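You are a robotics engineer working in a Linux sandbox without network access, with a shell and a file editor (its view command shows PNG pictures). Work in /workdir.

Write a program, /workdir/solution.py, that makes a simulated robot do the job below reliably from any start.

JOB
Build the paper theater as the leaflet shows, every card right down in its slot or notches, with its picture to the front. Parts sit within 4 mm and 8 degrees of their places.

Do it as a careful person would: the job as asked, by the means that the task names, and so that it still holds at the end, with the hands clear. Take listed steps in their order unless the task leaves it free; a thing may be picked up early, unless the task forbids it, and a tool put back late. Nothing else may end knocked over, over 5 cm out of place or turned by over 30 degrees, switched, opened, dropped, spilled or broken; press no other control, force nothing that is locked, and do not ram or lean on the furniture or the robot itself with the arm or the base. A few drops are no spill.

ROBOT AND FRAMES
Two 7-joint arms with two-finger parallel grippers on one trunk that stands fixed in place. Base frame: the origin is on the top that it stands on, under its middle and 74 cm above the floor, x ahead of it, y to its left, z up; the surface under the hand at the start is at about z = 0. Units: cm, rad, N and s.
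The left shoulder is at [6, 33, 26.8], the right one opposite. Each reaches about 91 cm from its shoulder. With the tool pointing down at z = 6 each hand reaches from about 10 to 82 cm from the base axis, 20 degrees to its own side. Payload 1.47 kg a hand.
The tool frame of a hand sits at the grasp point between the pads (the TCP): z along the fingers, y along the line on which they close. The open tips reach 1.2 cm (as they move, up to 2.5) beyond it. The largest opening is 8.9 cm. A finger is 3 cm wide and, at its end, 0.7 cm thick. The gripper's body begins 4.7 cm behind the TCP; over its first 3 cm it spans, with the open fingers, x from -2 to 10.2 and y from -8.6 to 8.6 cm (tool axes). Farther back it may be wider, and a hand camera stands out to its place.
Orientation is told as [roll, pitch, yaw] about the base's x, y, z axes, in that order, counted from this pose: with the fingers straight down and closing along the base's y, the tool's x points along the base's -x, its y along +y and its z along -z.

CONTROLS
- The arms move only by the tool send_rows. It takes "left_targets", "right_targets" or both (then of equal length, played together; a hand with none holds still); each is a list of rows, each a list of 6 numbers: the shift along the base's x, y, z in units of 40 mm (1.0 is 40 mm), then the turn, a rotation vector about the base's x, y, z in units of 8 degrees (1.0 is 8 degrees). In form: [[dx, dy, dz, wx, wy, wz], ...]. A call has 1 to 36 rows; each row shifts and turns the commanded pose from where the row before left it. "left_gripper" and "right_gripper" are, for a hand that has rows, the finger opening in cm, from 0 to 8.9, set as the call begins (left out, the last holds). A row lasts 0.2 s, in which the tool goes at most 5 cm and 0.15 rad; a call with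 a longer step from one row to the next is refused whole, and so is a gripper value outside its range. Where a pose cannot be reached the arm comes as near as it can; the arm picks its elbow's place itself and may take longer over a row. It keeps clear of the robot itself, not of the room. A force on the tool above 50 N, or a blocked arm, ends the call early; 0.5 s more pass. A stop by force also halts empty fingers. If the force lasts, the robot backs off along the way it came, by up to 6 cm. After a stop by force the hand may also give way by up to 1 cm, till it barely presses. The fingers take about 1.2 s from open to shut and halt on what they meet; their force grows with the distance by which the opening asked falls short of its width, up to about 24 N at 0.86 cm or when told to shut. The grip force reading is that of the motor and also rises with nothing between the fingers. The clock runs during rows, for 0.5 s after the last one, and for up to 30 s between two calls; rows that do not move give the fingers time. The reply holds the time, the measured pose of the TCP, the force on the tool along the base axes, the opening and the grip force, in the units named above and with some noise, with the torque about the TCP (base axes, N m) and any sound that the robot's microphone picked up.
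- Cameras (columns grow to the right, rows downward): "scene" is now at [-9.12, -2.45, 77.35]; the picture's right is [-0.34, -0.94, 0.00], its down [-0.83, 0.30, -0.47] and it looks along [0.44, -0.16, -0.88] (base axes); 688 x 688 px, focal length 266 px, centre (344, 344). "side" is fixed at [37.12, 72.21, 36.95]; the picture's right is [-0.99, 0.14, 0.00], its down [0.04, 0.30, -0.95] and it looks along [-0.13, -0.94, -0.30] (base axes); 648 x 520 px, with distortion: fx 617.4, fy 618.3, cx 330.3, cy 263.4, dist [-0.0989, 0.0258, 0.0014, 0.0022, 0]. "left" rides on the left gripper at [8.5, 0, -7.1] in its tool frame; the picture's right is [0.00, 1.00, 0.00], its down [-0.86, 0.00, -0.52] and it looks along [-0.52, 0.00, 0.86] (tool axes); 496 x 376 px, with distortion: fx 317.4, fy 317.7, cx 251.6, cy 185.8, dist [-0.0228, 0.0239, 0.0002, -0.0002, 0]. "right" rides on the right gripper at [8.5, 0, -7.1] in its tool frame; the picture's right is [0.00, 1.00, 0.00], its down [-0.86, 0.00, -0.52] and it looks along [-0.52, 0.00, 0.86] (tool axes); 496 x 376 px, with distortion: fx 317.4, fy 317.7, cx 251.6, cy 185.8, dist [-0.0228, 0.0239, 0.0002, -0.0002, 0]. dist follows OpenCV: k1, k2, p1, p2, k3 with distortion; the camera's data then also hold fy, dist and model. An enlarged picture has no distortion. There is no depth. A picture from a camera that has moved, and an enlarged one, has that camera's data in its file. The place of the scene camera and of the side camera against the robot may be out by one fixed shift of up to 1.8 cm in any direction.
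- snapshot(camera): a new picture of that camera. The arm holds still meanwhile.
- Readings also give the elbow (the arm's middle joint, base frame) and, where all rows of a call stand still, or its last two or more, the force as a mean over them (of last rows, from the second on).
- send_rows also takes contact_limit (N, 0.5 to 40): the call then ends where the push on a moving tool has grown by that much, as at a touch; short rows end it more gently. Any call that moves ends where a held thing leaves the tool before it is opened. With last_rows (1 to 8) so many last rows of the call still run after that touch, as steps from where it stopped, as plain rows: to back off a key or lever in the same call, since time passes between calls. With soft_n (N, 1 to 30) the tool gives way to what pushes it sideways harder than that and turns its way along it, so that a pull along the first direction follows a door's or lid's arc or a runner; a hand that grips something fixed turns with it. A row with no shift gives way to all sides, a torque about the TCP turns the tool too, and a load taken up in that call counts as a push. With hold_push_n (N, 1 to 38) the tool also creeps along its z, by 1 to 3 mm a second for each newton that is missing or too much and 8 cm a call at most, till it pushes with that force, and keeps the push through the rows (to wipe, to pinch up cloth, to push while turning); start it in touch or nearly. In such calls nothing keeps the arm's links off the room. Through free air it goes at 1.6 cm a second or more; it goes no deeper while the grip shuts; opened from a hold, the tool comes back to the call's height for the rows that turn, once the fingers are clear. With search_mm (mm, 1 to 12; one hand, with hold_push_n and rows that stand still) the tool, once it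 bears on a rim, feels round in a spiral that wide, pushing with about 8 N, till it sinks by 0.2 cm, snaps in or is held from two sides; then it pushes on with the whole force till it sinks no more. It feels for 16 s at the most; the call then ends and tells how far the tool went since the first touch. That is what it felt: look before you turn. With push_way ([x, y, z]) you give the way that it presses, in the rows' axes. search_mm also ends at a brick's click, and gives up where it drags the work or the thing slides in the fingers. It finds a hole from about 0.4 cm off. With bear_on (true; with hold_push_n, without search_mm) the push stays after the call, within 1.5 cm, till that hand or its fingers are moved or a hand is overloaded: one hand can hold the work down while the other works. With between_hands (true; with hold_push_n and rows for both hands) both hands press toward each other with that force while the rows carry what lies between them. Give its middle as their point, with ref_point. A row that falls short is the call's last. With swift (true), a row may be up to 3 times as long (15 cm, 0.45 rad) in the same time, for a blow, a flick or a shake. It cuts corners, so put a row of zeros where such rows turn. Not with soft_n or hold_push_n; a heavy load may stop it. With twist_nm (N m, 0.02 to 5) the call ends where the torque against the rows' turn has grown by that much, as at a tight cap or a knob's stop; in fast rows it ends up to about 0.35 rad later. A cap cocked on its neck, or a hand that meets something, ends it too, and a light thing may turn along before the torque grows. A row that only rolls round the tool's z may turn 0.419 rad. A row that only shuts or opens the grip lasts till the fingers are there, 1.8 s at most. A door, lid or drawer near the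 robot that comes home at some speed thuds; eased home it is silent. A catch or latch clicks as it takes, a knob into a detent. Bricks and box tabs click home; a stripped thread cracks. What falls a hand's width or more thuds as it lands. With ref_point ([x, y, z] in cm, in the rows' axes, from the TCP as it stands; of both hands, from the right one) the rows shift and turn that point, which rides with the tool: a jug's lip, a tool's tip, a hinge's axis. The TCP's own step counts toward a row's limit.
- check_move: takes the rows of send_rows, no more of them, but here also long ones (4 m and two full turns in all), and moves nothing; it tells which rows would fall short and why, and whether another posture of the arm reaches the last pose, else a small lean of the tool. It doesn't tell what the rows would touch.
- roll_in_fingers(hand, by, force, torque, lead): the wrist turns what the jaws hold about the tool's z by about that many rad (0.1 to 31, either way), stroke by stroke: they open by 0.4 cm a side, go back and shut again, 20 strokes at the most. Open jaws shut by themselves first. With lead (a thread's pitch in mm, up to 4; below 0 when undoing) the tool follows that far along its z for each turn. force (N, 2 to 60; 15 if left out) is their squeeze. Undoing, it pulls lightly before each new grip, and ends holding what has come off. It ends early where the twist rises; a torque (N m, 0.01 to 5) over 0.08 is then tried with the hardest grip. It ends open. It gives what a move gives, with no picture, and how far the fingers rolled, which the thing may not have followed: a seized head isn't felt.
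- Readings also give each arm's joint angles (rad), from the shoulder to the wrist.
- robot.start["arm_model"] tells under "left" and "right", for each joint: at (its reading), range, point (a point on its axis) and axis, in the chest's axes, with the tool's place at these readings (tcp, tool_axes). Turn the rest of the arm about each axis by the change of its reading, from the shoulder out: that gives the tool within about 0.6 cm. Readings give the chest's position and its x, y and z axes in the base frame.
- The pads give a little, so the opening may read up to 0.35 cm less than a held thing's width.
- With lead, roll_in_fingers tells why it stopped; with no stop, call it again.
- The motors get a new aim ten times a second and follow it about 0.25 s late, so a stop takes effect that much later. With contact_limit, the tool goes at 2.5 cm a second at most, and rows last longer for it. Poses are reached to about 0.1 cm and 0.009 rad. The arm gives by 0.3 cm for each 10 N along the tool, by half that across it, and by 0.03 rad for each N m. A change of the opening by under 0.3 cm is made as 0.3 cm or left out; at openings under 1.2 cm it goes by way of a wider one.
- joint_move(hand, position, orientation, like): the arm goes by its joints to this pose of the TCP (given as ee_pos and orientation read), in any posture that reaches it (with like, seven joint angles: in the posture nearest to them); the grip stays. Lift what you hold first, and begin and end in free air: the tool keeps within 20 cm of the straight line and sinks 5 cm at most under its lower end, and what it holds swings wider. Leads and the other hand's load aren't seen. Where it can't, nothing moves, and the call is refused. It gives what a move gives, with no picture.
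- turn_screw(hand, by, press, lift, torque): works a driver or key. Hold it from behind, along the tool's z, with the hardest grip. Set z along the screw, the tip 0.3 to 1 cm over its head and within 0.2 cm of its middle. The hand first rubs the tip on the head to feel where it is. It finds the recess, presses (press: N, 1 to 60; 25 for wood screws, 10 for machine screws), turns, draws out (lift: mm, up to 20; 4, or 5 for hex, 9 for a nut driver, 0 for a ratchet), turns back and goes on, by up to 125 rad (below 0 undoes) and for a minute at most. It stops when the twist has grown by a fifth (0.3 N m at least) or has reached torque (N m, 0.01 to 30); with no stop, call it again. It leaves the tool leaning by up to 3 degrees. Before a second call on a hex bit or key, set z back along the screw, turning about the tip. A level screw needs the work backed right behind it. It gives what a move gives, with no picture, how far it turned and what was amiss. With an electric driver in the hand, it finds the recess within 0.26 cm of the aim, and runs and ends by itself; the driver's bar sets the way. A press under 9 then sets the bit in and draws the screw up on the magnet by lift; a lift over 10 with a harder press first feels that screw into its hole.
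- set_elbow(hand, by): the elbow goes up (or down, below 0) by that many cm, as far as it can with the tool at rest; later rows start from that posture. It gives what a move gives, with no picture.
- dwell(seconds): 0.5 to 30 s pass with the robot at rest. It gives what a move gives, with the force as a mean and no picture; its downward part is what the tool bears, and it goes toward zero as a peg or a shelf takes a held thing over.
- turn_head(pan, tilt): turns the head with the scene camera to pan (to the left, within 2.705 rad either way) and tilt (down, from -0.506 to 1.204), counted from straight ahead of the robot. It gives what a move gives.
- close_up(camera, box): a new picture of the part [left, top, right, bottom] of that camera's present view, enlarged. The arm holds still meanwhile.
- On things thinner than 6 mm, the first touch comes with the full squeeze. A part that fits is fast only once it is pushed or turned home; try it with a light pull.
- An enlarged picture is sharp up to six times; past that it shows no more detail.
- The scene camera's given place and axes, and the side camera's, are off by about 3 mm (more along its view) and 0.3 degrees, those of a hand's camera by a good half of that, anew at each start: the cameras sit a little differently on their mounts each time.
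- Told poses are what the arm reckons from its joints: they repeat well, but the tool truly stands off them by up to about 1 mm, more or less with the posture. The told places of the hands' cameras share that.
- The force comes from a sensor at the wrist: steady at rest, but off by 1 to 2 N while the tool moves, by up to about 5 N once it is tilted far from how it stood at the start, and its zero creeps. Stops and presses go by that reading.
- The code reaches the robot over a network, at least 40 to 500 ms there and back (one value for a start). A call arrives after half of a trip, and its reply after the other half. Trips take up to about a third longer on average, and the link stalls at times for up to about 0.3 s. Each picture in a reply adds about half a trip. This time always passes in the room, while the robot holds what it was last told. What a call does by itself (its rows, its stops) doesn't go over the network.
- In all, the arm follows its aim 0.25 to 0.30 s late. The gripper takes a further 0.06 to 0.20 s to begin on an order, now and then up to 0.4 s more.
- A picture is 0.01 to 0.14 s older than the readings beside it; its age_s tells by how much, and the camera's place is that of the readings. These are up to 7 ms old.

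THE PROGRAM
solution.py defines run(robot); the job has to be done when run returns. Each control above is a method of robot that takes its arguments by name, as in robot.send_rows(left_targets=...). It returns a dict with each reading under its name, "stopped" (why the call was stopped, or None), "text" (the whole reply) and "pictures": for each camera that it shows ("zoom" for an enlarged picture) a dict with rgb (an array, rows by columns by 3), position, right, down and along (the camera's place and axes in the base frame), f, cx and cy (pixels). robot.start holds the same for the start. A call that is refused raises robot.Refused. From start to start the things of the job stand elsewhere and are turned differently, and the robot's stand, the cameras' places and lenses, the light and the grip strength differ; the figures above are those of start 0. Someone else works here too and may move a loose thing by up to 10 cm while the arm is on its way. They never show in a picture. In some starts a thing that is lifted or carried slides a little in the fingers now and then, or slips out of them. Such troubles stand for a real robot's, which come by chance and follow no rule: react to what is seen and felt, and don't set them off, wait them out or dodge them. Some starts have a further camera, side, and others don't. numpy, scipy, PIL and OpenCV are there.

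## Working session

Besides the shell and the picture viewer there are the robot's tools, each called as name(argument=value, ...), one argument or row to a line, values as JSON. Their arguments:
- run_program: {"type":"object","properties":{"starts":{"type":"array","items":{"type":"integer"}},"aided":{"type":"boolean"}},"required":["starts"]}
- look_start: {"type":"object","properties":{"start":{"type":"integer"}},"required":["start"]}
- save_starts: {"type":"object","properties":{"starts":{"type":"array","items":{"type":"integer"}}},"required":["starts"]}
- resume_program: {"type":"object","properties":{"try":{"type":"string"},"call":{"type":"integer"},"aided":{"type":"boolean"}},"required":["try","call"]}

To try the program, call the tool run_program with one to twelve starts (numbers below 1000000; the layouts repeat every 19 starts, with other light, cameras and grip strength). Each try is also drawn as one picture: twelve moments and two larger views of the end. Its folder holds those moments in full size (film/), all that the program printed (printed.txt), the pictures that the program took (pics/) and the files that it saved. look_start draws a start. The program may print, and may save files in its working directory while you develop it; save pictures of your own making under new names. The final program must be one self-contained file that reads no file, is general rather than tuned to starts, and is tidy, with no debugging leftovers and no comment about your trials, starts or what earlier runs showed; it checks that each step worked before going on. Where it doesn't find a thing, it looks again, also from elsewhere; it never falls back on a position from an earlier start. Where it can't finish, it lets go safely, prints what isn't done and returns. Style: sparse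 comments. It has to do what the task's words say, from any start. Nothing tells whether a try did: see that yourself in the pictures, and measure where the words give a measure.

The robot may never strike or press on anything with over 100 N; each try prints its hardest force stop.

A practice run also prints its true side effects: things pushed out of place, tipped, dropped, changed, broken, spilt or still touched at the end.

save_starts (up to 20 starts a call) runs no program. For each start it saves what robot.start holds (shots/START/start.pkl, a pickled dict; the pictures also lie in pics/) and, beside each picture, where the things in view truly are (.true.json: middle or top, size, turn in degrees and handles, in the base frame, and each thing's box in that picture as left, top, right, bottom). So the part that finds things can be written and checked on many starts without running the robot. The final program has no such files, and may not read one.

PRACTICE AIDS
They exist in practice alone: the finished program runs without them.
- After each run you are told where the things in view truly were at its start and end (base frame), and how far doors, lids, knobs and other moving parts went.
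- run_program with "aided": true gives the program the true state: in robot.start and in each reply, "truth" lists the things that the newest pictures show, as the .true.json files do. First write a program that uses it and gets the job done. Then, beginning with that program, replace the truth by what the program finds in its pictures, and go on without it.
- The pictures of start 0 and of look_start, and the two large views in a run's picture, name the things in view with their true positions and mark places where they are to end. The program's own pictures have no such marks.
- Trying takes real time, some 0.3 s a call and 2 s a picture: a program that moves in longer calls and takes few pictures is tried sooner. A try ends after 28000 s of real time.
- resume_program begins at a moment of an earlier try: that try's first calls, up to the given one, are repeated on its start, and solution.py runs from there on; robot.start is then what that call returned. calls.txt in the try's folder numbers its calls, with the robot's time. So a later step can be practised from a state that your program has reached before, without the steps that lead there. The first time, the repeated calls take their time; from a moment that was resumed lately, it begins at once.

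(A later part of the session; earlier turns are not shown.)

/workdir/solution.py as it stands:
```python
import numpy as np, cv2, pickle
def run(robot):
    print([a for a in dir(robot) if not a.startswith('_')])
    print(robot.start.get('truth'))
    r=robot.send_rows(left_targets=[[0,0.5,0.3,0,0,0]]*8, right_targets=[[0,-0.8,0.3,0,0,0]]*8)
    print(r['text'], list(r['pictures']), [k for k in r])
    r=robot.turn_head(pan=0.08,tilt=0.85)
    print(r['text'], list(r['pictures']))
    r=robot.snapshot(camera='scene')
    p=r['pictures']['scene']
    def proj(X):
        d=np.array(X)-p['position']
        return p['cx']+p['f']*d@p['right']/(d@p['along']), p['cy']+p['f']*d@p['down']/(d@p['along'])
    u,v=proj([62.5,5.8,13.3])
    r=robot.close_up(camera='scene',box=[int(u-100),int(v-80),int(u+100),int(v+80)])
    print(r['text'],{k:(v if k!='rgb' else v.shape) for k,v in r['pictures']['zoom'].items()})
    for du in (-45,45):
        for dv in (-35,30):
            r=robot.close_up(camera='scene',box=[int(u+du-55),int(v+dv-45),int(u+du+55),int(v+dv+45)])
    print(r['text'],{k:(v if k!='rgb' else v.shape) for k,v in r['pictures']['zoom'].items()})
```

run_program(
  starts=[8],
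  aided=true,
)

```text
start 8: the program ran to its end; ended at 4 s after 8 calls; force stops 0; side effects: none; picture: runs/002_start8/film.png
truly, at the start (base frame, cm): theater base middle [23.9, -5.4, 1.1], turned 24.0 degrees; night sky card middle [45.3, -32.2, 7.5], turned -66.0 degrees; hill card middle [26.8, 20.4, 4.3], turned -106.0 degrees; pine tree card middle [40.5, -40.0, 5.2], turned -66.0 degrees; cottage card middle [18.8, 18.5, 4.4], turned -106.0 degrees; hedgehog card middle [36.7, -31.3, 3.2], turned -66.0 degrees; toadstool card middle [21.3, 27.2, 3.6], turned -106.0 degrees; fence card middle [31.9, -38.2, 2.4], turned -66.0 degrees; stage arch middle [30.5, 19.3, 7.5], turned -106.0 degrees; notched rail middle [16.4, 23.3, 2.2], turned -106.0 degrees; notched rail middle [35.2, -36.7, 2.2], turned -66.0 degrees; moon hanger middle [41.7, -33.8, 4.0], turned -66.0 degrees; cloud hanger middle [23.4, 21.4, 3.3], turned -106.0 degrees; leaflet middle [62.5, 5.8, 13.3], turned -96.0 degrees; mini mister middle [38.3, 38.5, 4.1], turned -90.0 degrees; black dauber middle [45.3, 38.5, 3.9], turned -105.0 degrees
truly, at the end (base frame, cm): theater base middle [23.9, -5.4, 1.1], turned 24.0 degrees; night sky card middle [45.3, -32.2, 7.5], turned -66.0 degrees; hill card middle [26.8, 20.4, 4.3], turned -106.0 degrees; pine tree card middle [40.5, -40.0, 5.2], turned -66.0 degrees; cottage card middle [18.8, 18.5, 4.4], turned -106.0 degrees; hedgehog card middle [36.7, -31.3, 3.2], turned -66.0 degrees; toadstool card middle [21.3, 27.2, 3.6], turned -106.0 degrees; fence card middle [31.9, -38.2, 2.4], turned -66.0 degrees; stage arch middle [30.5, 19.3, 7.5], turned -106.0 degrees; notched rail middle [16.4, 23.3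, 2.2], turned -106.0 degrees; notched rail middle [35.2, -36.7, 2.2], turned -66.0 degrees; moon hanger middle [41.7, -33.8, 4.0], turned -66.0 degrees; cloud hanger middle [23.4, 21.4, 3.3], turned -106.0 degrees; card holder middle [38.4, -35.3, 0.9], turned -66.0 degrees; mini mister middle [38.3, 38.5, 4.1], turned -90.0 degrees; spritz bottle middle [38.3, 45.5, 4.0], turned -90.0 degrees
]
left_opening: 8.87
left_grasp_force: 0.1
left_joint angles: [1.297, -0.881, -0.768, 1.784, -0.627, 1.991, -2.683]
left_elbow: [4.09, 53.39, 48.28]
right_ee_pos: [45.13, -36.06, 34.99]
right_orientation: [0.002, 0.0, 0.002]
right_ft_force: [0.0, 0.5, -0.1]
right_ft_torque: [-0.07, 0.0, 0.0]
right_opening: 8.87
right_grasp_force: 0.0
right_joint angles: [0.562, -0.346, -0.525, 1.986, -0.169, 1.457, -3.063]
right_elbow: [2.61, -38.21, 55.9]
left joints allow a turn about the tool's z of: [0.873, -6.283]
right joints allow a turn about the tool's z of: [6.283, 0.0]
chest position: [-0.0, 0.0, 26.8]
chest axes: [[1.0, 0.0, 0.0], [0.0, 1.0, 0.0], [0.0, 0.0, 1.0]]
head pan, tilt: [-0.117, 0.993] [] ['stopped', 'text', 't', 'left_ee_pos', 'left_orientation', 'left_ft_force', 'left_ft_torque', 'left_opening', 'left_grasp_force', 'left_joint angles', 'left_elbow', 'right_ee_pos', 'right_orientation', 'right_ft_force', 'right_ft_torque', 'right_opening', 'right_grasp_force', 'right_joint angles', 'right_elbow', "left joints allow a turn about the tool's z of", "right joints allow a turn about the tool's z of", 'chest position', 'chest axes', 'head pan, tilt', 'truth', 'pictures']
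t: 3.5
left_ee_pos: [38.62, 41.37, 43.38]
left_orientation: [0.0, 0.0, 0.0]
left_ft_force: [-0.5, -0.4, -0.4]
left_ft_torque: [0.06, -0.07, 0.0]
left_opening: 8.87
left_grasp_force: 0.0
left_joint angles: [1.297, -0.88, -0.768, 1.784, -0.627, 1.99, -2.681]
left_elbow: [4.1, 53.4, 48.4]
right_ee_pos: [45.13, -36.03, 34.97]
right_orientation: [0.0, 0.0, 0.0]
right_ft_force: [0.0, 0.5, -0.1]
right_ft_torque: [-0.07, 0.01, 0.0]
right_opening: 8.87
right_grasp_force: 0.1
right_joint angles: [0.559, -0.344, -0.522, 1.986, -0.169, 1.457, -3.061]
right_elbow: [2.61, -38.21, 55.9]
chest position: [-0.0, 0.0, 26.8]
chest axes: [[1.0, 0.0, 0.0], [0.0, 1.0, 0.0], [0.0, 0.0, 1.0]]
head pan, tilt: [0.079, 0.848] []
3.44 times; it has an f, cx and cy of its own {'position': array([-7.02,  0.71, 79.24]), 'right': array([ 0.0794, -0.9968,  0.    ]), 'down': array([-0.7482, -0.0596, -0.6608]), 'along': array([ 0.6587,  0.0525, -0.7506]), 'f': 1208.8, 'cx': 340.6, 'cy': 457.5, 'age_s': 0.052, 'rgb': (688, 688, 3)}
6.25 times; it has an f, cx and cy of its own {'position': array([-7.02,  0.72, 79.24]), 'right': array([ 0.0794, -0.9968,  0.    ]), 'down': array([-0.7482, -0.0596, -0.6608]), 'along': array([ 0.6587,  0.0525, -0.7506]), 'f': 2197.9, 'cx': 56.3, 'cy': 362.8, 'age_s': 0.033, 'rgb': (688, 688, 3)}
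```

```bash
cd /workdir; ls -R runs/002_start8; head -c 3000 runs/002_start8/printed.txt; cat runs/002_start8/calls.txt
```

```text
runs/002_start8:
calls.txt
film
film.png
pics
printed.txt
solution.py

runs/002_start8/film:
00_0s.png
01_0s.png
02_0s.png
03_4s.png
04_4s.png
05_4s.png
06_4s.png
07_4s.png
08_4s.png
09_4s.png
10_4s.png
11_4s.png

runs/002_start8/pics:
000_left.json
000_left.png
000_right.json
000_right.png
000_scene.json
000_scene.png
000_side.json
000_side.png
003_scene.json
003_scene.png
004_zoom.json
004_zoom.png
005_zoom.json
005_zoom.png
006_zoom.json
006_zoom.png
007_zoom.json
007_zoom.png
008_zoom.json
008_zoom.png
['Refused', 'start']
[{'name': 'theater base', 'centre': [23.9, -5.4, 1.1], 'size': [21.0, 15.2, 2.2], 'yaw': 24.0, 'tilt': 0, 'foot_top_z': [0.0, 2.2]}, {'name': 'night sky card', 'centre': [45.3, -32.2, 7.5], 'size': [19.0, 0.3, 14.0], 'yaw': -66.0, 'tilt': 2, 'foot_top_z': [0.5, 14.5]}, {'name': 'hill card', 'centre': [26.8, 20.4, 4.3], 'size': [17.6, 0.3, 7.5], 'yaw': -106.0, 'tilt': 0, 'foot_top_z': [0.5, 8.0]}, {'name': 'pine tree card', 'centre': [40.5, -40.0, 5.2], 'size': [5.4, 0.3, 9.3], 'yaw': -66.0, 'tilt': 0, 'foot_top_z': [0.5, 9.8]}, {'name': 'cottage card', 'centre': [18.8, 18.5, 4.4], 'size': [6.2, 0.3, 7.7], 'yaw': -106.0, 'tilt': 0, 'foot_top_z': [0.5, 8.2]}, {'name': 'hedgehog card', 'centre': [36.7, -31.3, 3.2], 'size': [7.0, 0.3, 5.5], 'yaw': -66.0, 'tilt': 0, 'foot_top_z': [0.5, 6.0]}, {'name': 'toadstool card', 'centre': [21.3, 27.2, 3.6], 'size': [4.2, 0.3, 6.3], 'yaw': -106.0, 'tilt': 0, 'foot_top_z': [0.5, 6.8]}, {'name': 'fence card', 'centre': [31.9, -38.2, 2.4], 'size': [16.0, 0.3, 3.7], 'yaw': -66.0, 'tilt': 0, 'foot_top_z': [0.5, 4.2]}, {'name': 'stage arch', 'centre': [30.5, 19.3, 7.5], 'size': [19.0, 0.3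, 14.0], 'yaw': -106.0, 'tilt': 2, 'foot_top_z': [0.5, 14.5]}, {'name': 'notched rail', 'centre': [16.4, 23.3, 2.2], 'size': [15.0, 0.3, 3.4], 'yaw': -106.0, 'tilt': 0, 'foot_top_z': [0.5, 3.9]}, {'name': 'notched rail', 'centre': [35.2, -36.7, 2.2], 'size': [15.0, 0.3, 3.4], 'yaw': -66.0, 'tilt': 0, 'foot_top_z': [0.5, 3.9]}, {'name': 'moon hanger', 'centre': [41.7, -33.8, 4.0], 'size': [19.0, 0.3, 7.0], 'yaw': -66.0, 'tilt': 0, 'foot_top_z': [0.4, 7.5]}, {'name': 'cloud hanger', 'centre': [23.4, 21.4, 3.3], 'size': [19.0, 0.3, 5.7], 'yaw': -106.0, 'tilt': 0, 'foot_top_z': [0.5, 6.2]}, {'name': 'leaflet', 'centre': [62.5, 5.8, 13.3], 'size': [42.0, 19.3, 26.5], 'yaw': -96.0, 'tilt': 0, 'foot_top_z': [0.0, 26.5]}, {'name': 'mini mister', 'centre': [38.3, 38.5, 4.1], 'size': [2.2, 2.2, 8.2], 'yaw': -90.0, 'tilt': 0, 'foot_top_z': [0.0, 8.2]}, {'name': 'black dauber', 'centre': [45.3, 38.5, 3.9], 'size': [3.4, 3.4, 7.8], 'yaw': -105.0, 'tilt': 0, 'foot_top_z': [0.0, 7.8]}]
t: 2.2
left_ee_pos: [38.61, 41.41, 43.38]
left_orientation: [-0.002, 0.0, 0.0]
left_ft_force: [-0.4, 0.0, 0.0]
left_ft_torque: [0.01, -0.05, -0.01]
left_opening: 8.87
left_grasp_force: 0.1
left_joint angles: [1.297, -0.881, -0.768, 1.784, -0.627, 1.991, -2.683]
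left_elbow: [4.09, 53.39, 48.28]
right_ee_pos: [45.13, -36.06, 34.99]
right_orientation: [0.002, 0.0, 0.002]
right_ft_force: [0.0, 0.5, -0.1]
right_ft_torque: [-0.07, 0.0, 0.0]
right_opening: 8.87
right_grasp_force: 0.0
right_joint angles: [0.562, -0.346, -0.525, 1.986, -0.169, 1.457, -3.063]
right_elbow: [2.61, -38.21, 55.9]
left joints allow a turn about the tool's z of: [0.873, -6.283]
right joints allow a turn about the tool's z of: [6.283, 0.0]
chest position: [-0.0, 0.0, 26.8]
chest axes: [[1.0, 0.0, 0.0], [0.0, 1.0, 0.0], [0.0, 0.0, 1.0]]
head pan, tilt: [-0.117, 0.993] [] ['stopped'1 2.2 s send_rows
2 3.5 s turn_head
3 3.5 s snapshot
4 3.7 s close_up
5 3.9 s close_up
6 4.0 s close_up
7 4.2 s close_up
8 4.4 s close_up
```

View /workdir/runs/002_start8/pics/004_zoom.png

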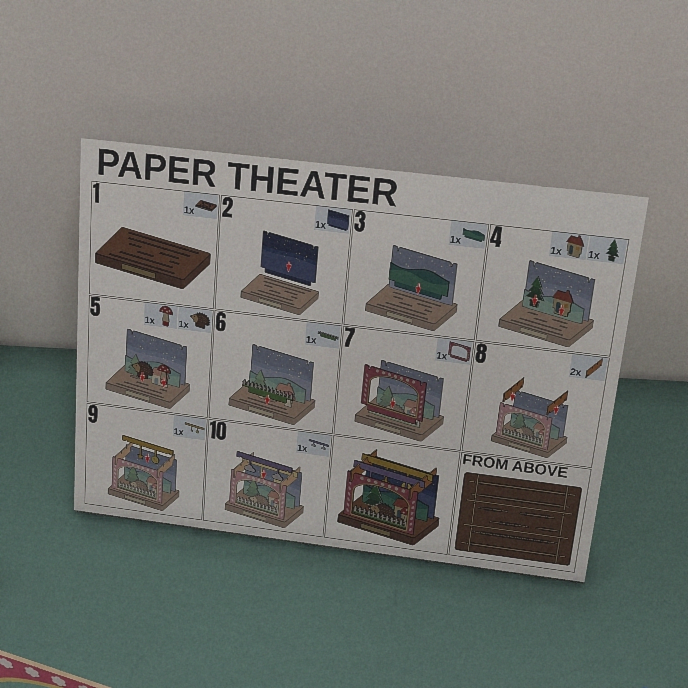

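```bash
cd /workdir; python3 -c "
import cv2,numpy as np
i=[cv2.imread(f'runs/002_start8/pics/00{k}_zoom.png') for k in (5,6,7,8)]
cv2.imwrite('pics/leaf.png',np.vstack([np.hstack([i[0],i[2]]),np.hstack([i[1],i[3]])]))"
```

```text
(no output)
```

View /workdir/pics/leaf.png

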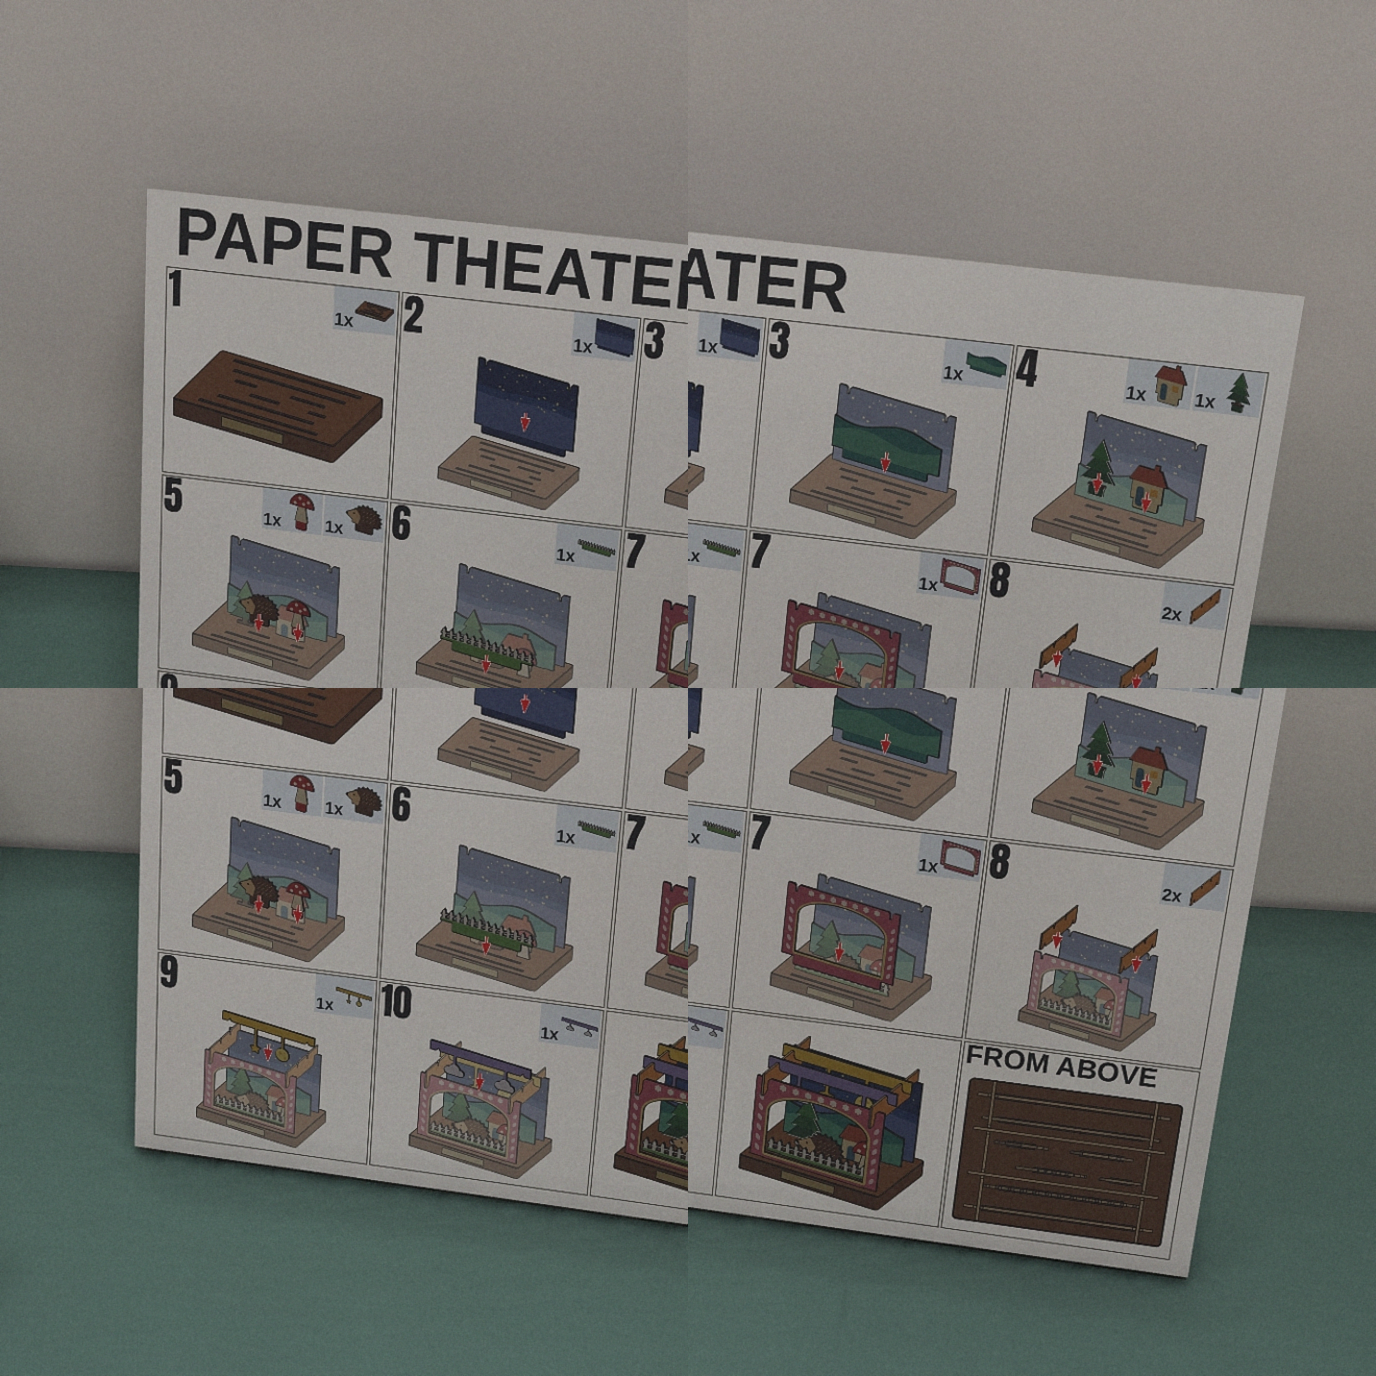

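```bash
cd /workdir; mkdir -p dev; cat > dev/lib0.py <<'EOF'
import numpy as np, cv2, pickle, math
from scipy.spatial.transform import Rotation as Rot
R0=np.diag([-1.,1,-1])
def Rz(a): return Rot.from_rotvec([0,0,a]).as_matrix()
def Ry(a): return Rot.from_rotvec([0,a,0]).as_matrix()
def Rx(a): return Rot.from_rotvec([a,0,0]).as_matrix()
def toolR(yaw,lean=0.): return Rz(yaw)@Ry(lean)@R0
D=math.radians
class Bot:
    def __init__(s,robot):
        s.r=robot; s.last=robot.start; s.n=0; s.log=[]
    def call(s,name,**k):
        r=getattr(s.r,name)(**k); s.n+=1
        if 'left_ee_pos' in r: s.last=r
        s.log.append((s.n,name,k,r))
        return r
    def pose(s,h):
        return np.array(s.last[h+'_ee_pos']), Rot.from_euler('xyz',s.last[h+'_orientation']).as_matrix()@R0
    def move(s,h,p=None,R=None,turn=None,grip=None,step=4.,hold=1,**k):
        p0,Ra=s.pose(h)
        p=p0 if p is None else np.array(p,float); R=Ra if R is None else R
        w=Rot.from_matrix(R@Ra.T).as_rotvec() if turn is None else np.array([0,0,turn])
        n=max(1,int(math.ceil(max(np.linalg.norm(p-p0)/step,np.linalg.norm(w)/0.14))))
        rows=[list((p-p0)/4/n)+list(w/D(8)/n)]*n+[[0]*6]*hold
        while rows:
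            a={h+'_targets':[[float(x) for x in r] for r in rows[:36]]}; rows=rows[36:]
            if grip is not None: a[h+'_gripper']=grip
            r=s.call('send_rows',**a,**k)
            if r['stopped']: print('stopped',r['stopped']); break
        pe,Re=s.pose(h)
        print(s.n,h,'to',np.round(p,2),'err',np.round(pe-p,2),round(Rot.from_matrix(Re@R.T).magnitude(),4),r[h+'_ft_force'],r[h+'_opening'],r[h+'_joint angles'])
        return r
    def snap(s,c): return s.call('snapshot',camera=c)['pictures'][c]
    def zoom(s,c,box): return s.call('close_up',camera=c,box=[int(round(b)) for b in box])['pictures']['zoom']
    def save(s):
        pickle.dump(s.log,open('log.pkl','wb'))
def proj(p,X):
    d=np.asarray(X,float)-p['position']
    z=d@p['along']
    return np.stack([p['cx']+p['f']*(d@p['right'])/z, p['cy']+p.get('fy',p['f'])*(d@p['down'])/z],-1)
def look_pose(target,yaw,dist,lean=0.):
    R=toolR(yaw,lean); al=R@np.array([-0.517,0,0.856])
    return np.array(target)-al*dist-R@np.array([8.5,0,-7.1]),R
def truth(r,name): return [t for t in r['truth'] if t['name']==name]
EOF
cat > dev/p1.py <<'EOF'
def run(robot):
    b=Bot(robot)
    base=truth(robot.start,'theater base')[0]; c=np.array(base['centre']); c[2]=2.2; yaw=D(base['yaw'])
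    b.move('left',[38,45,35])
    for yw,lean in ((0,0),(D(-66),D(31)),(D(-156),D(31))):
        p,R=look_pose(c,yw,30,lean)
        b.move('right',p,R,hold=3)
        pic=b.snap('right')
        z=b.zoom('right',[251-140,186-140,251+140,186+140])
        print({k:(v if k!='rgb' else v.shape) for k,v in z.items()})
        for du in (-60,60):
            for dv in (-55,55):
                b.zoom('right',[251+du-70,186+dv-70,251+du+70,186+dv+70])
    # gripper shape
    b.move('right',[35,-5,25],toolR(D(-90)),grip=0.3,hold=10)
    s=b.snap('side'); u,v=proj(s,[35,-5,31]); b.zoom('side',[u-110,v-110,u+110,v+110]); b.snap('right')
    b.move('right',grip=2.0,hold=6)
    b.zoom('side',[u-110,v-110,u+110,v+110]); b.snap('right')
    b.move('right',[35,-5,25],toolR(D(0)),grip=0.3,hold=10)
    b.zoom('side',[u-110,v-110,u+110,v+110])
    b.save()
EOF
cat dev/lib0.py dev/p1.py > solution.py
```

```text
(no output)
```

run_program(
  starts=[8],
  aided=true,
)

```text
start 8: the program ran to its end; ended at 27 s after 31 calls; force stops 0; side effects: none; picture: runs/003_start8/film.png
truly, at the start (base frame, cm): theater base middle [23.9, -5.4, 1.1], turned 24.0 degrees; night sky card middle [45.3, -32.2, 7.5], turned -66.0 degrees; hill card middle [26.8, 20.4, 4.3], turned -106.0 degrees; pine tree card middle [40.5, -40.0, 5.2], turned -66.0 degrees; cottage card middle [18.8, 18.5, 4.4], turned -106.0 degrees; hedgehog card middle [36.7, -31.3, 3.2], turned -66.0 degrees; toadstool card middle [21.3, 27.2, 3.6], turned -106.0 degrees; fence card middle [31.9, -38.2, 2.4], turned -66.0 degrees; stage arch middle [30.5, 19.3, 7.5], turned -106.0 degrees; notched rail middle [16.4, 23.3, 2.2], turned -106.0 degrees; notched rail middle [35.2, -36.7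, 2.2], turned -66.0 degrees; moon hanger middle [41.7, -33.8, 4.0], turned -66.0 degrees; cloud hanger middle [23.4, 21.4, 3.3], turned -106.0 degrees; leaflet middle [62.5, 5.8, 13.3], turned -96.0 degrees; mini mister middle [38.3, 38.5, 4.1], turned -90.0 degrees; black dauber middle [45.3, 38.5, 3.9], turned -105.0 degrees
truly, at the end (base frame, cm): theater base middle [23.9, -5.4, 1.1], turned 24.0 degrees; night sky card middle [45.3, -32.2, 7.5], turned -66.0 degrees; hill card middle [26.8, 20.4, 4.3], turned -106.0 degrees; pine tree card middle [40.5, -40.0, 5.2], turned -66.0 degrees; cottage card middle [18.8, 18.5, 4.4], turned -106.0 degrees; hedgehog card middle [36.7, -31.3, 3.2], turned -66.0 degrees; toadstool card middle [21.3, 27.2, 3.6], turned -106.0 degrees; fence card middle [31.9, -38.2, 2.4], turned -66.0 degrees; stage arch middle [30.5, 19.3, 7.5], turned -106.0 degrees; notched rail middle [16.4, 23.3, 2.2], turned -106.0 degrees; notched rail middle [35.2, -36.7, 2.2], turned -66.0 degrees; moon hanger middle [41.7, -33.8, 4.0], turned -66.0 degrees; cloud hanger middle [23.4, 21.4, 3.3], turned -106.0 degrees; mini mister middle [38.3, 38.5, 4.1], turned -90.0 degrees; spritz bottle middle [38.3, 45.5, 4.0], turned -90.0 degrees; pink dauber middle [45.3, 45.5, 3.9], turned -65.0 degrees
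1 left to [38. 45. 35.] err [0.01 0.   0.05] 0.0028 [-0.3, 0.1, -0.3] 8.87 [1.175, -1.045, -0.834, 2.054, -0.73, 1.855, -2.717]
2 right to [16.89 -5.4  20.78] err [-0.03 -0.08  0.02] 0.0 [0.5, 0.4, -0.2] 8.87 [0.759, -0.644, 0.387, 2.627, 0.253, 1.134, -2.176]
{'position': array([ 8.35, -5.52, 27.73]), 'right': array([-1.e-03,  1.e+00,  7.e-04]), 'down': array([8.555e-01, 5.000e-04, 5.178e-01]), 'along': array([ 0.5178,  0.0012, -0.8555]), 'f': 423.4, 'cx': 248.7, 'cy': 187.3, 'age_s': 0.051, 'rgb': (375, 496, 3)}
9 right to [25.35 -8.65 21.74] err [-0.05  0.04 -0.05] 0.0029 [0.3, -0.1, -0.4] 8.87 [0.482, -0.644, 0.068, 2.717, 0.658, 1.1, -1.77]
{'position': array([23.75, -5.16, 31.98]), 'right': array([ 0.9133,  0.4073, -0.0012]), 'down': array([ 0.4073, -0.9133,  0.0041]), 'along': array([ 6.0e-04, -4.3e-03, -1.0e+00]), 'f': 423.4, 'cx': 248.7, 'cy': 187.3, 'age_s': 0.028, 'rgb': (375, 496, 3)}
16 right to [20.65 -6.85 21.74] err [-0.05  0.06 -0.02] 0.0029 [0.5, 0.6, -0.1] 8.87 [0.326, -1.463, 0.949, 2.887, 0.874, 1.075, 0.133]
{'position': array([23.98, -5.25, 32.02]), 'right': array([ 0.4062, -0.9138,  0.001 ]), 'down': array([-9.138e-01, -4.062e-01,  9.000e-04]), 'along': array([-4.0e-04, -1.2e-03, -1.0e+00]), 'f': 423.4, 'cx': 248.7, 'cy': 187.3, 'age_s': 0.039, 'rgb': (375, 496, 3)}
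23 right to [35. -5. 25.] err [0.05 0.01 0.02] 0.0002 [0.0, 0.1, 0.0] 0.36 [-0.108, -0.342, 0.785, 2.215, 0.258, 1.185, -1.023]
27 right to [35.05 -4.99 25.02] err [ 0.    0.   -0.01] 0.0 [0.0, 0.2, -0.1] 1.96 [-0.108, -0.342, 0.785, 2.215, 0.258, 1.185, -1.023]
30 right to [35. -5. 25.] err [ 0.03  0.05 -0.03] 0.0057 [0.2, 0.0, -0.3] 0.32 [0.143, -0.279, 0.572, 2.218, 0.157, 1.166, -2.508]
```

```bash
cd /workdir; cat > dev/mont.py <<'EOF'
import sys,cv2,numpy as np,glob
# mont.py out cols scale files...
def mont(fs,cols,h=None):
    ims=[]
    for f in fs:
        im=cv2.imread(f) if isinstance(f,str) else f
        if h: im=cv2.resize(im,(int(im.shape[1]*h/im.shape[0]),h),interpolation=cv2.INTER_AREA if h<im.shape[0] else cv2.INTER_CUBIC)
        if isinstance(f,str): cv2.putText(im,f.split('/')[-1][:-4],(4,16),0,.5,(0,255,255),1)
        ims.append(im)
    H=max(i.shape[0] for i in ims); W=max(i.shape[1] for i in ims)
    rows=(len(ims)+cols-1)//cols
    g=np.zeros((rows*H,cols*W,3),np.uint8)
    for k,im in enumerate(ims): g[k//cols*H:k//cols*H+im.shape[0],k%cols*W:k%cols*W+im.shape[1]]=im
    return g
if __name__=='__main__':
    cv2.imwrite(sys.argv[1],mont(sys.argv[4:],int(sys.argv[2]),int(sys.argv[3]) or None))
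EOF
ls runs/003_start8/pics/*.png; cd runs/003_start8/pics; python3 ../../../dev/mont.py /workdir/pics/m.png 3 0 003_right.png 004_zoom.png 005_zoom.png 010_right.png 011_zoom.png 012_zoom.png 013_zoom.png 014_zoom.png 015_zoom.png;  python3 ../../../dev/mont.py /workdir/pics/m2.png 3 0 025_zoom.png 028_zoom.png 031_zoom.png 026_right.png 029_right.png 024_side.png
```

```text
runs/003_start8/pics/000_left.png
runs/003_start8/pics/000_right.png
runs/003_start8/pics/000_scene.png
runs/003_start8/pics/000_side.png
runs/003_start8/pics/003_right.png
runs/003_start8/pics/004_zoom.png
runs/003_start8/pics/005_zoom.png
runs/003_start8/pics/007_zoom.png
runs/003_start8/pics/008_zoom.png
runs/003_start8/pics/009_zoom.png
runs/003_start8/pics/011_right.png
runs/003_start8/pics/012_zoom.png
runs/003_start8/pics/013_zoom.png
runs/003_start8/pics/014_zoom.png
runs/003_start8/pics/015_zoom.png
runs/003_start8/pics/016_zoom.png
runs/003_start8/pics/019_right.png
runs/003_start8/pics/020_zoom.png
runs/003_start8/pics/021_zoom.png
runs/003_start8/pics/022_zoom.png
runs/003_start8/pics/023_zoom.png
runs/003_start8/pics/024_zoom.png
runs/003_start8/pics/027_side.png
runs/003_start8/pics/028_zoom.png
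runs/003_start8/pics/029_right.png
runs/003_start8/pics/031_zoom.png
runs/003_start8/pics/032_right.png
runs/003_start8/pics/035_zoom.png[ WARN:0@0.024] global loadsave.cpp:275 findDecoder imread_('010_right.png'): can't open/read file: check file path/integrity
[ WARN:0@0.024] global loadsave.cpp:275 findDecoder imread_('011_zoom.png'): can't open/read file: check file path/integrity
Traceback (most recent call last):
  File "/workdir/runs/003_start8/pics/../../../dev/mont.py", line 16, in <module>
    cv2.imwrite(sys.argv[1],mont(sys.argv[4:],int(sys.argv[2]),int(sys.argv[3]) or None))
                            ~~~~^^^^^^^^^^^^^^^^^^^^^^^^^^^^^^^^^^^^^^^^^^^^^^^^^^^^^^^^
  File "/workdir/runs/003_start8/pics/../../../dev/mont.py", line 10, in mont
    H=max(i.shape[0] for i in ims); W=max(i.shape[1] for i in ims)
  File "/workdir/runs/003_start8/pics/../../../dev/mont.py", line 10, in <genexpr>
    H=max(i.shape[0] for i in ims); W=max(i.shape[1] for i in ims)
          ^^^^^^^
AttributeError: 'NoneType' object has no attribute 'shape'
[ WARN:0@0.007] global loadsave.cpp:275 findDecoder imread_('025_zoom.png'): can't open/read file: check file path/integrity
[ WARN:0@0.025] global loadsave.cpp:275 findDecoder imread_('026_right.png'): can't open/read file: check file path/integrity
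[ WARN:0@0.030] global loadsave.cpp:275 findDecoder imread_('024_side.png'): can't open/read file: check file path/integrity
Traceback (most recent call last):
  File "/workdir/runs/003_start8/pics/../../../dev/mont.py", line 16, in <module>
    cv2.imwrite(sys.argv[1],mont(sys.argv[4:],int(sys.argv[2]),int(sys.argv[3]) or None))
                            ~~~~^^^^^^^^^^^^^^^^^^^^^^^^^^^^^^^^^^^^^^^^^^^^^^^^^^^^^^^^
  File "/workdir/runs/003_start8/pics/../../../dev/mont.py", line 10, in mont
    H=max(i.shape[0] for i in ims); W=max(i.shape[1] for i in ims)
  File "/workdir/runs/003_start8/pics/../../../dev/mont.py", line 10, in <genexpr>
    H=max(i.shape[0] for i in ims); W=max(i.shape[1] for i in ims)
          ^^^^^^^
AttributeError: 'NoneType' object has no attribute 'shape'
```

View /workdir/pics/m.png

```text
The path /workdir/pics/m.png does not exist. Please provide a valid path.
```

View /workdir/pics/m2.png

```text
The path /workdir/pics/m2.png does not exist. Please provide a valid path.
```

```bash
cd /workdir/runs/003_start8; cat calls.txt | head -12; ls; cd pics; python3 ../../../dev/mont.py /workdir/pics/m.png 3 0 003_right.png 004_zoom.png 005_zoom.png 011_right.png 012_zoom.png 013_zoom.png 014_zoom.png 015_zoom.png 016_zoom.png;  python3 ../../../dev/mont.py /workdir/pics/m2.png 3 0 028_zoom.png 031_zoom.png 035_zoom.png 029_right.png 032_right.png 027_side.png
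```

```text
1 1.8 s send_rows
2 4.6 s send_rows
3 4.7 s snapshot
4 4.9 s close_up
5 5.1 s close_up
6 5.2 s close_up
7 5.4 s close_up
8 5.5 s close_up
9 8.6 s send_rows
10 8.7 s snapshot
11 8.9 s close_up
12 9.0 s close_up
calls.txt
film
film.png
log.pkl
pics
printed.txt
solution.py
```

View /workdir/pics/m.png

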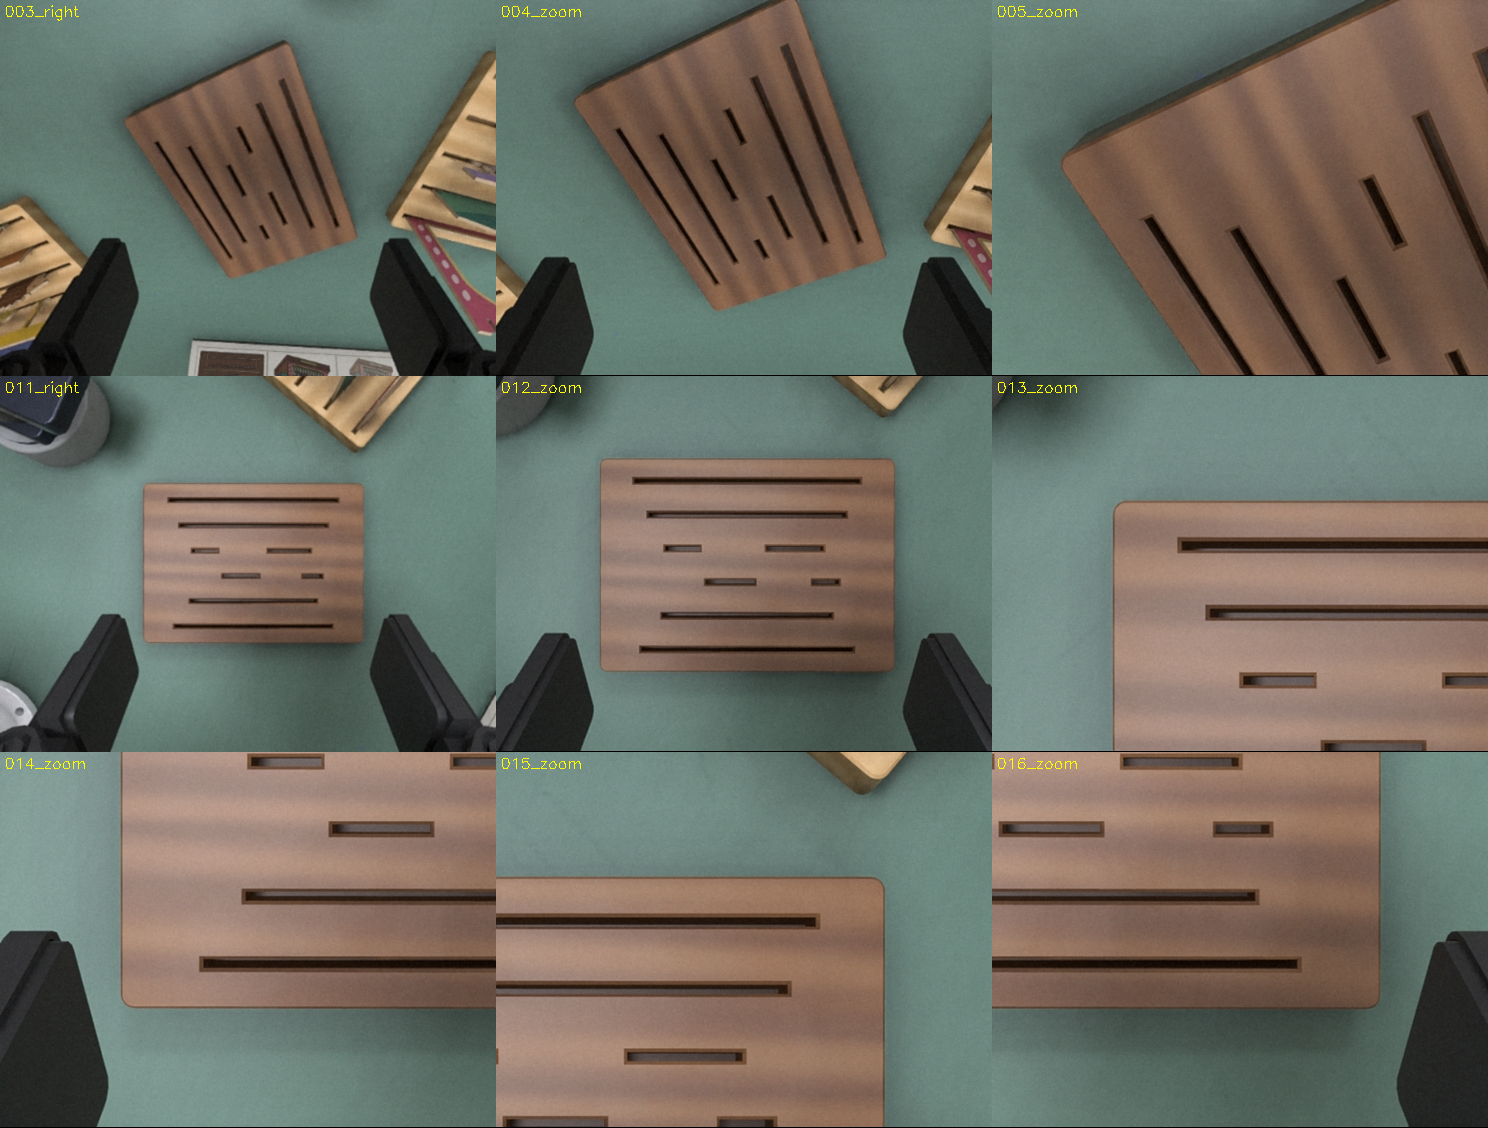

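View /workdir/pics/m2.png

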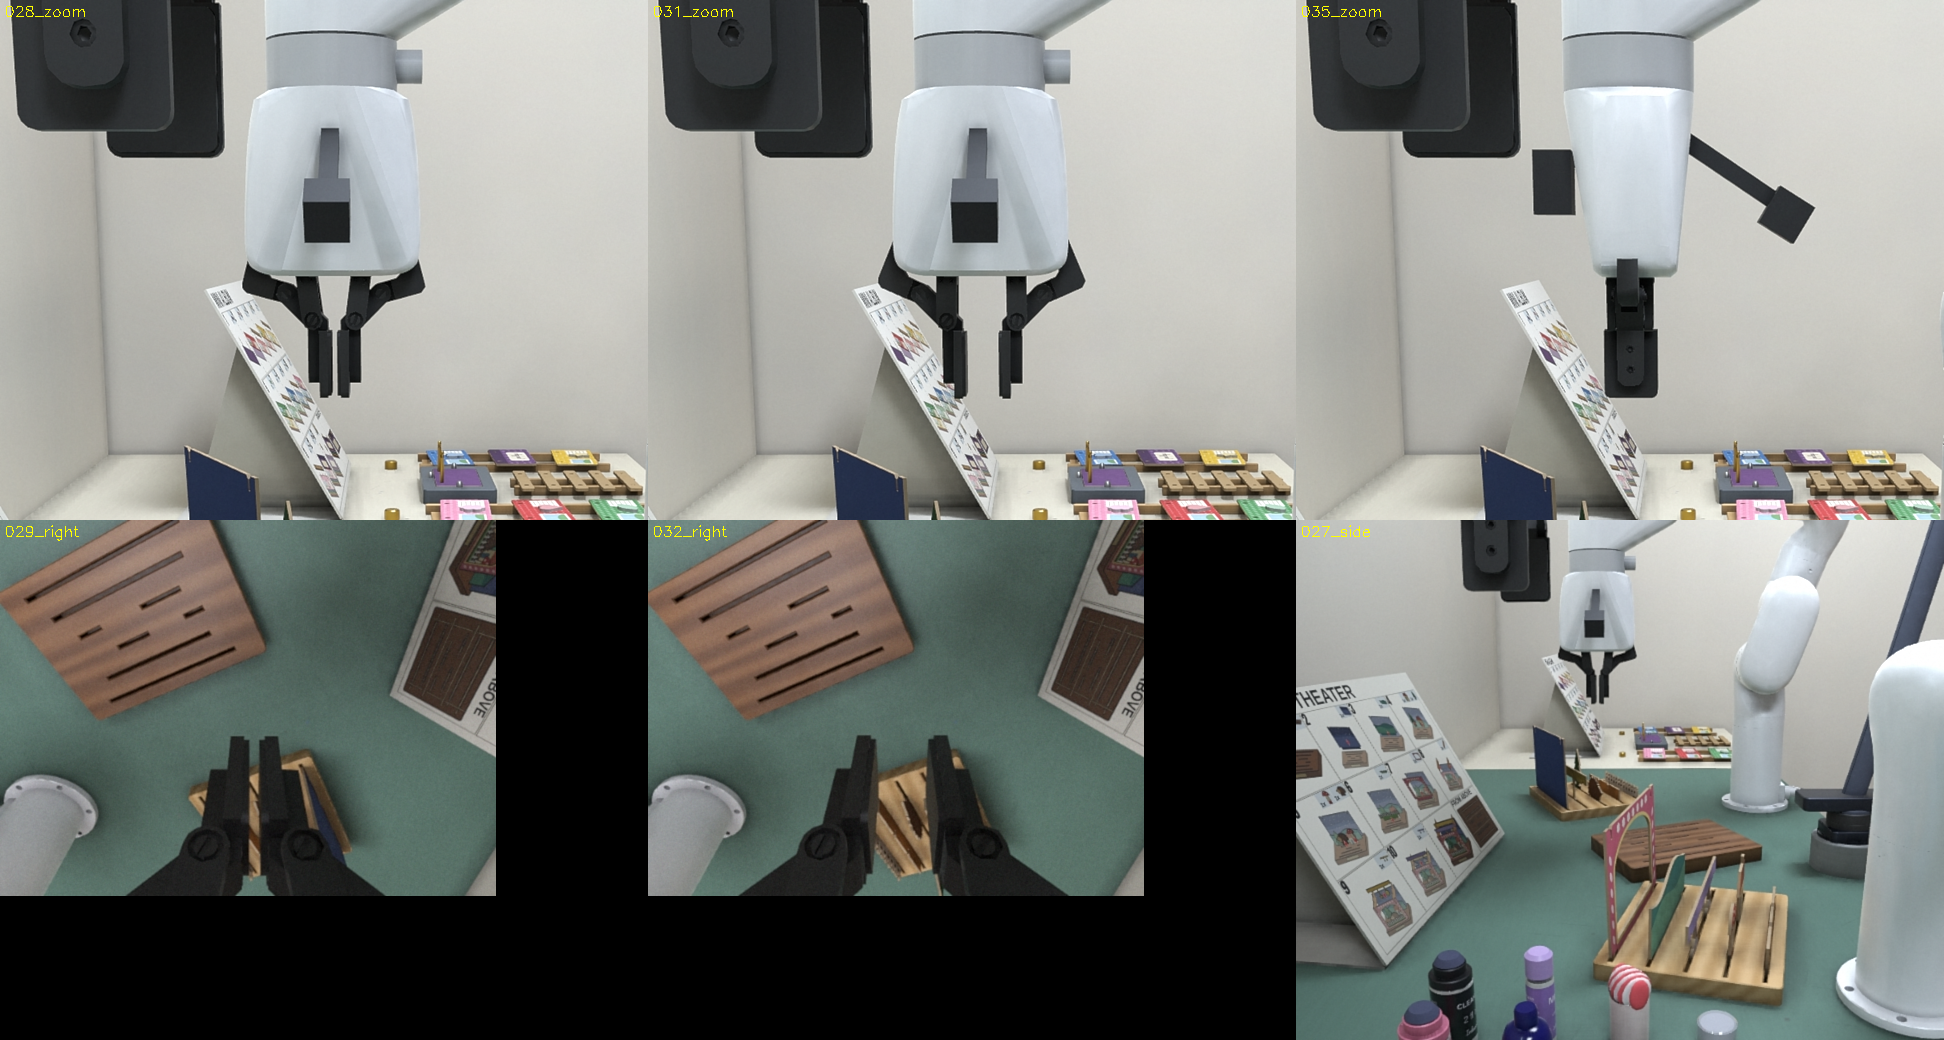

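```bash
cd /workdir; cat > dev/an.py <<'EOF'
import sys; sys.path.insert(0,'/workdir/dev')
from lib0 import *
from mont import mont
def load(run):
    import glob
    f=glob.glob(f'/workdir/runs/{run}*/log.pkl')[0]
    return pickle.load(open(f,'rb'))
def rect(p,o,eu,ev,ur,vr,s):
    us=np.arange(ur[0],ur[1],1/s); vs=np.arange(vr[1],vr[0],-1/s)
    U,V=np.meshgrid(us,vs)
    X=np.array(o)+U[...,None]*np.array(eu)+V[...,None]*np.array(ev)
    q=proj(p,X).astype(np.float32)
    return cv2.remap(p['rgb'][:,:,::-1].copy(),q[...,0],q[...,1],cv2.INTER_CUBIC)
def grid(im,ur,vr,s,step=1):
    im=im.copy(); ov=im.copy()
    for u in np.arange(math.ceil(ur[0]/step)*step,ur[1],step):
        x=int(round((u-ur[0])*s)); cv2.line(ov,(x,0),(x,im.shape[0]),(255,255,0),1); cv2.putText(im,'%g'%u,(x+2,12),0,.4,(0,0,255),1);cv2.putText(ov,'%g'%u,(x+2,12),0,.4,(0,0,255),1)
    for v in np.arange(math.ceil(vr[0]/step)*step,vr[1],step):
        y=int(round((vr[1]-v)*s)); cv2.line(ov,(0,y),(im.shape[1],y),(255,255,0),1); cv2.putText(im,'%g'%v,(2,y-2),0,.4,(0,0,255),1);cv2.putText(ov,'%g'%v,(2,y-2),0,.4,(0,0,255),1)
    return cv2.addWeighted(im,.7,ov,.3,0)
EOF
python3 -c "
import sys; sys.path.insert(0,'dev')
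from an import *
L=load('003')
out=[]
for n,eu in ((25,[-1,0,0]),(28,[-1,0,0]),(31,[-1,0,0])):
    r=L[n-1][3]; p=r['pictures']['zoom']; t=np.array(r['right_ee_pos']); print(t,p['position'],p['f'])
    im=rect(p,t,eu,[0,0,1],(-7,11.5),(-3,21),36)
    im=(255*(im/255.)**0.6).astype(np.uint8)
    out.append(grid(im,(-7,11.5),(-3,21),36))
cv2.imwrite('pics/m.png',np.hstack(out))
"
```

```text
Traceback (most recent call last):
  File "<string>", line 7, in <module>
    r=L[n-1][3]; p=r['pictures']['zoom']; t=np.array(r['right_ee_pos']); print(t,p['position'],p['f'])
                                                     ~^^^^^^^^^^^^^^^^
KeyError: 'right_ee_pos'
```

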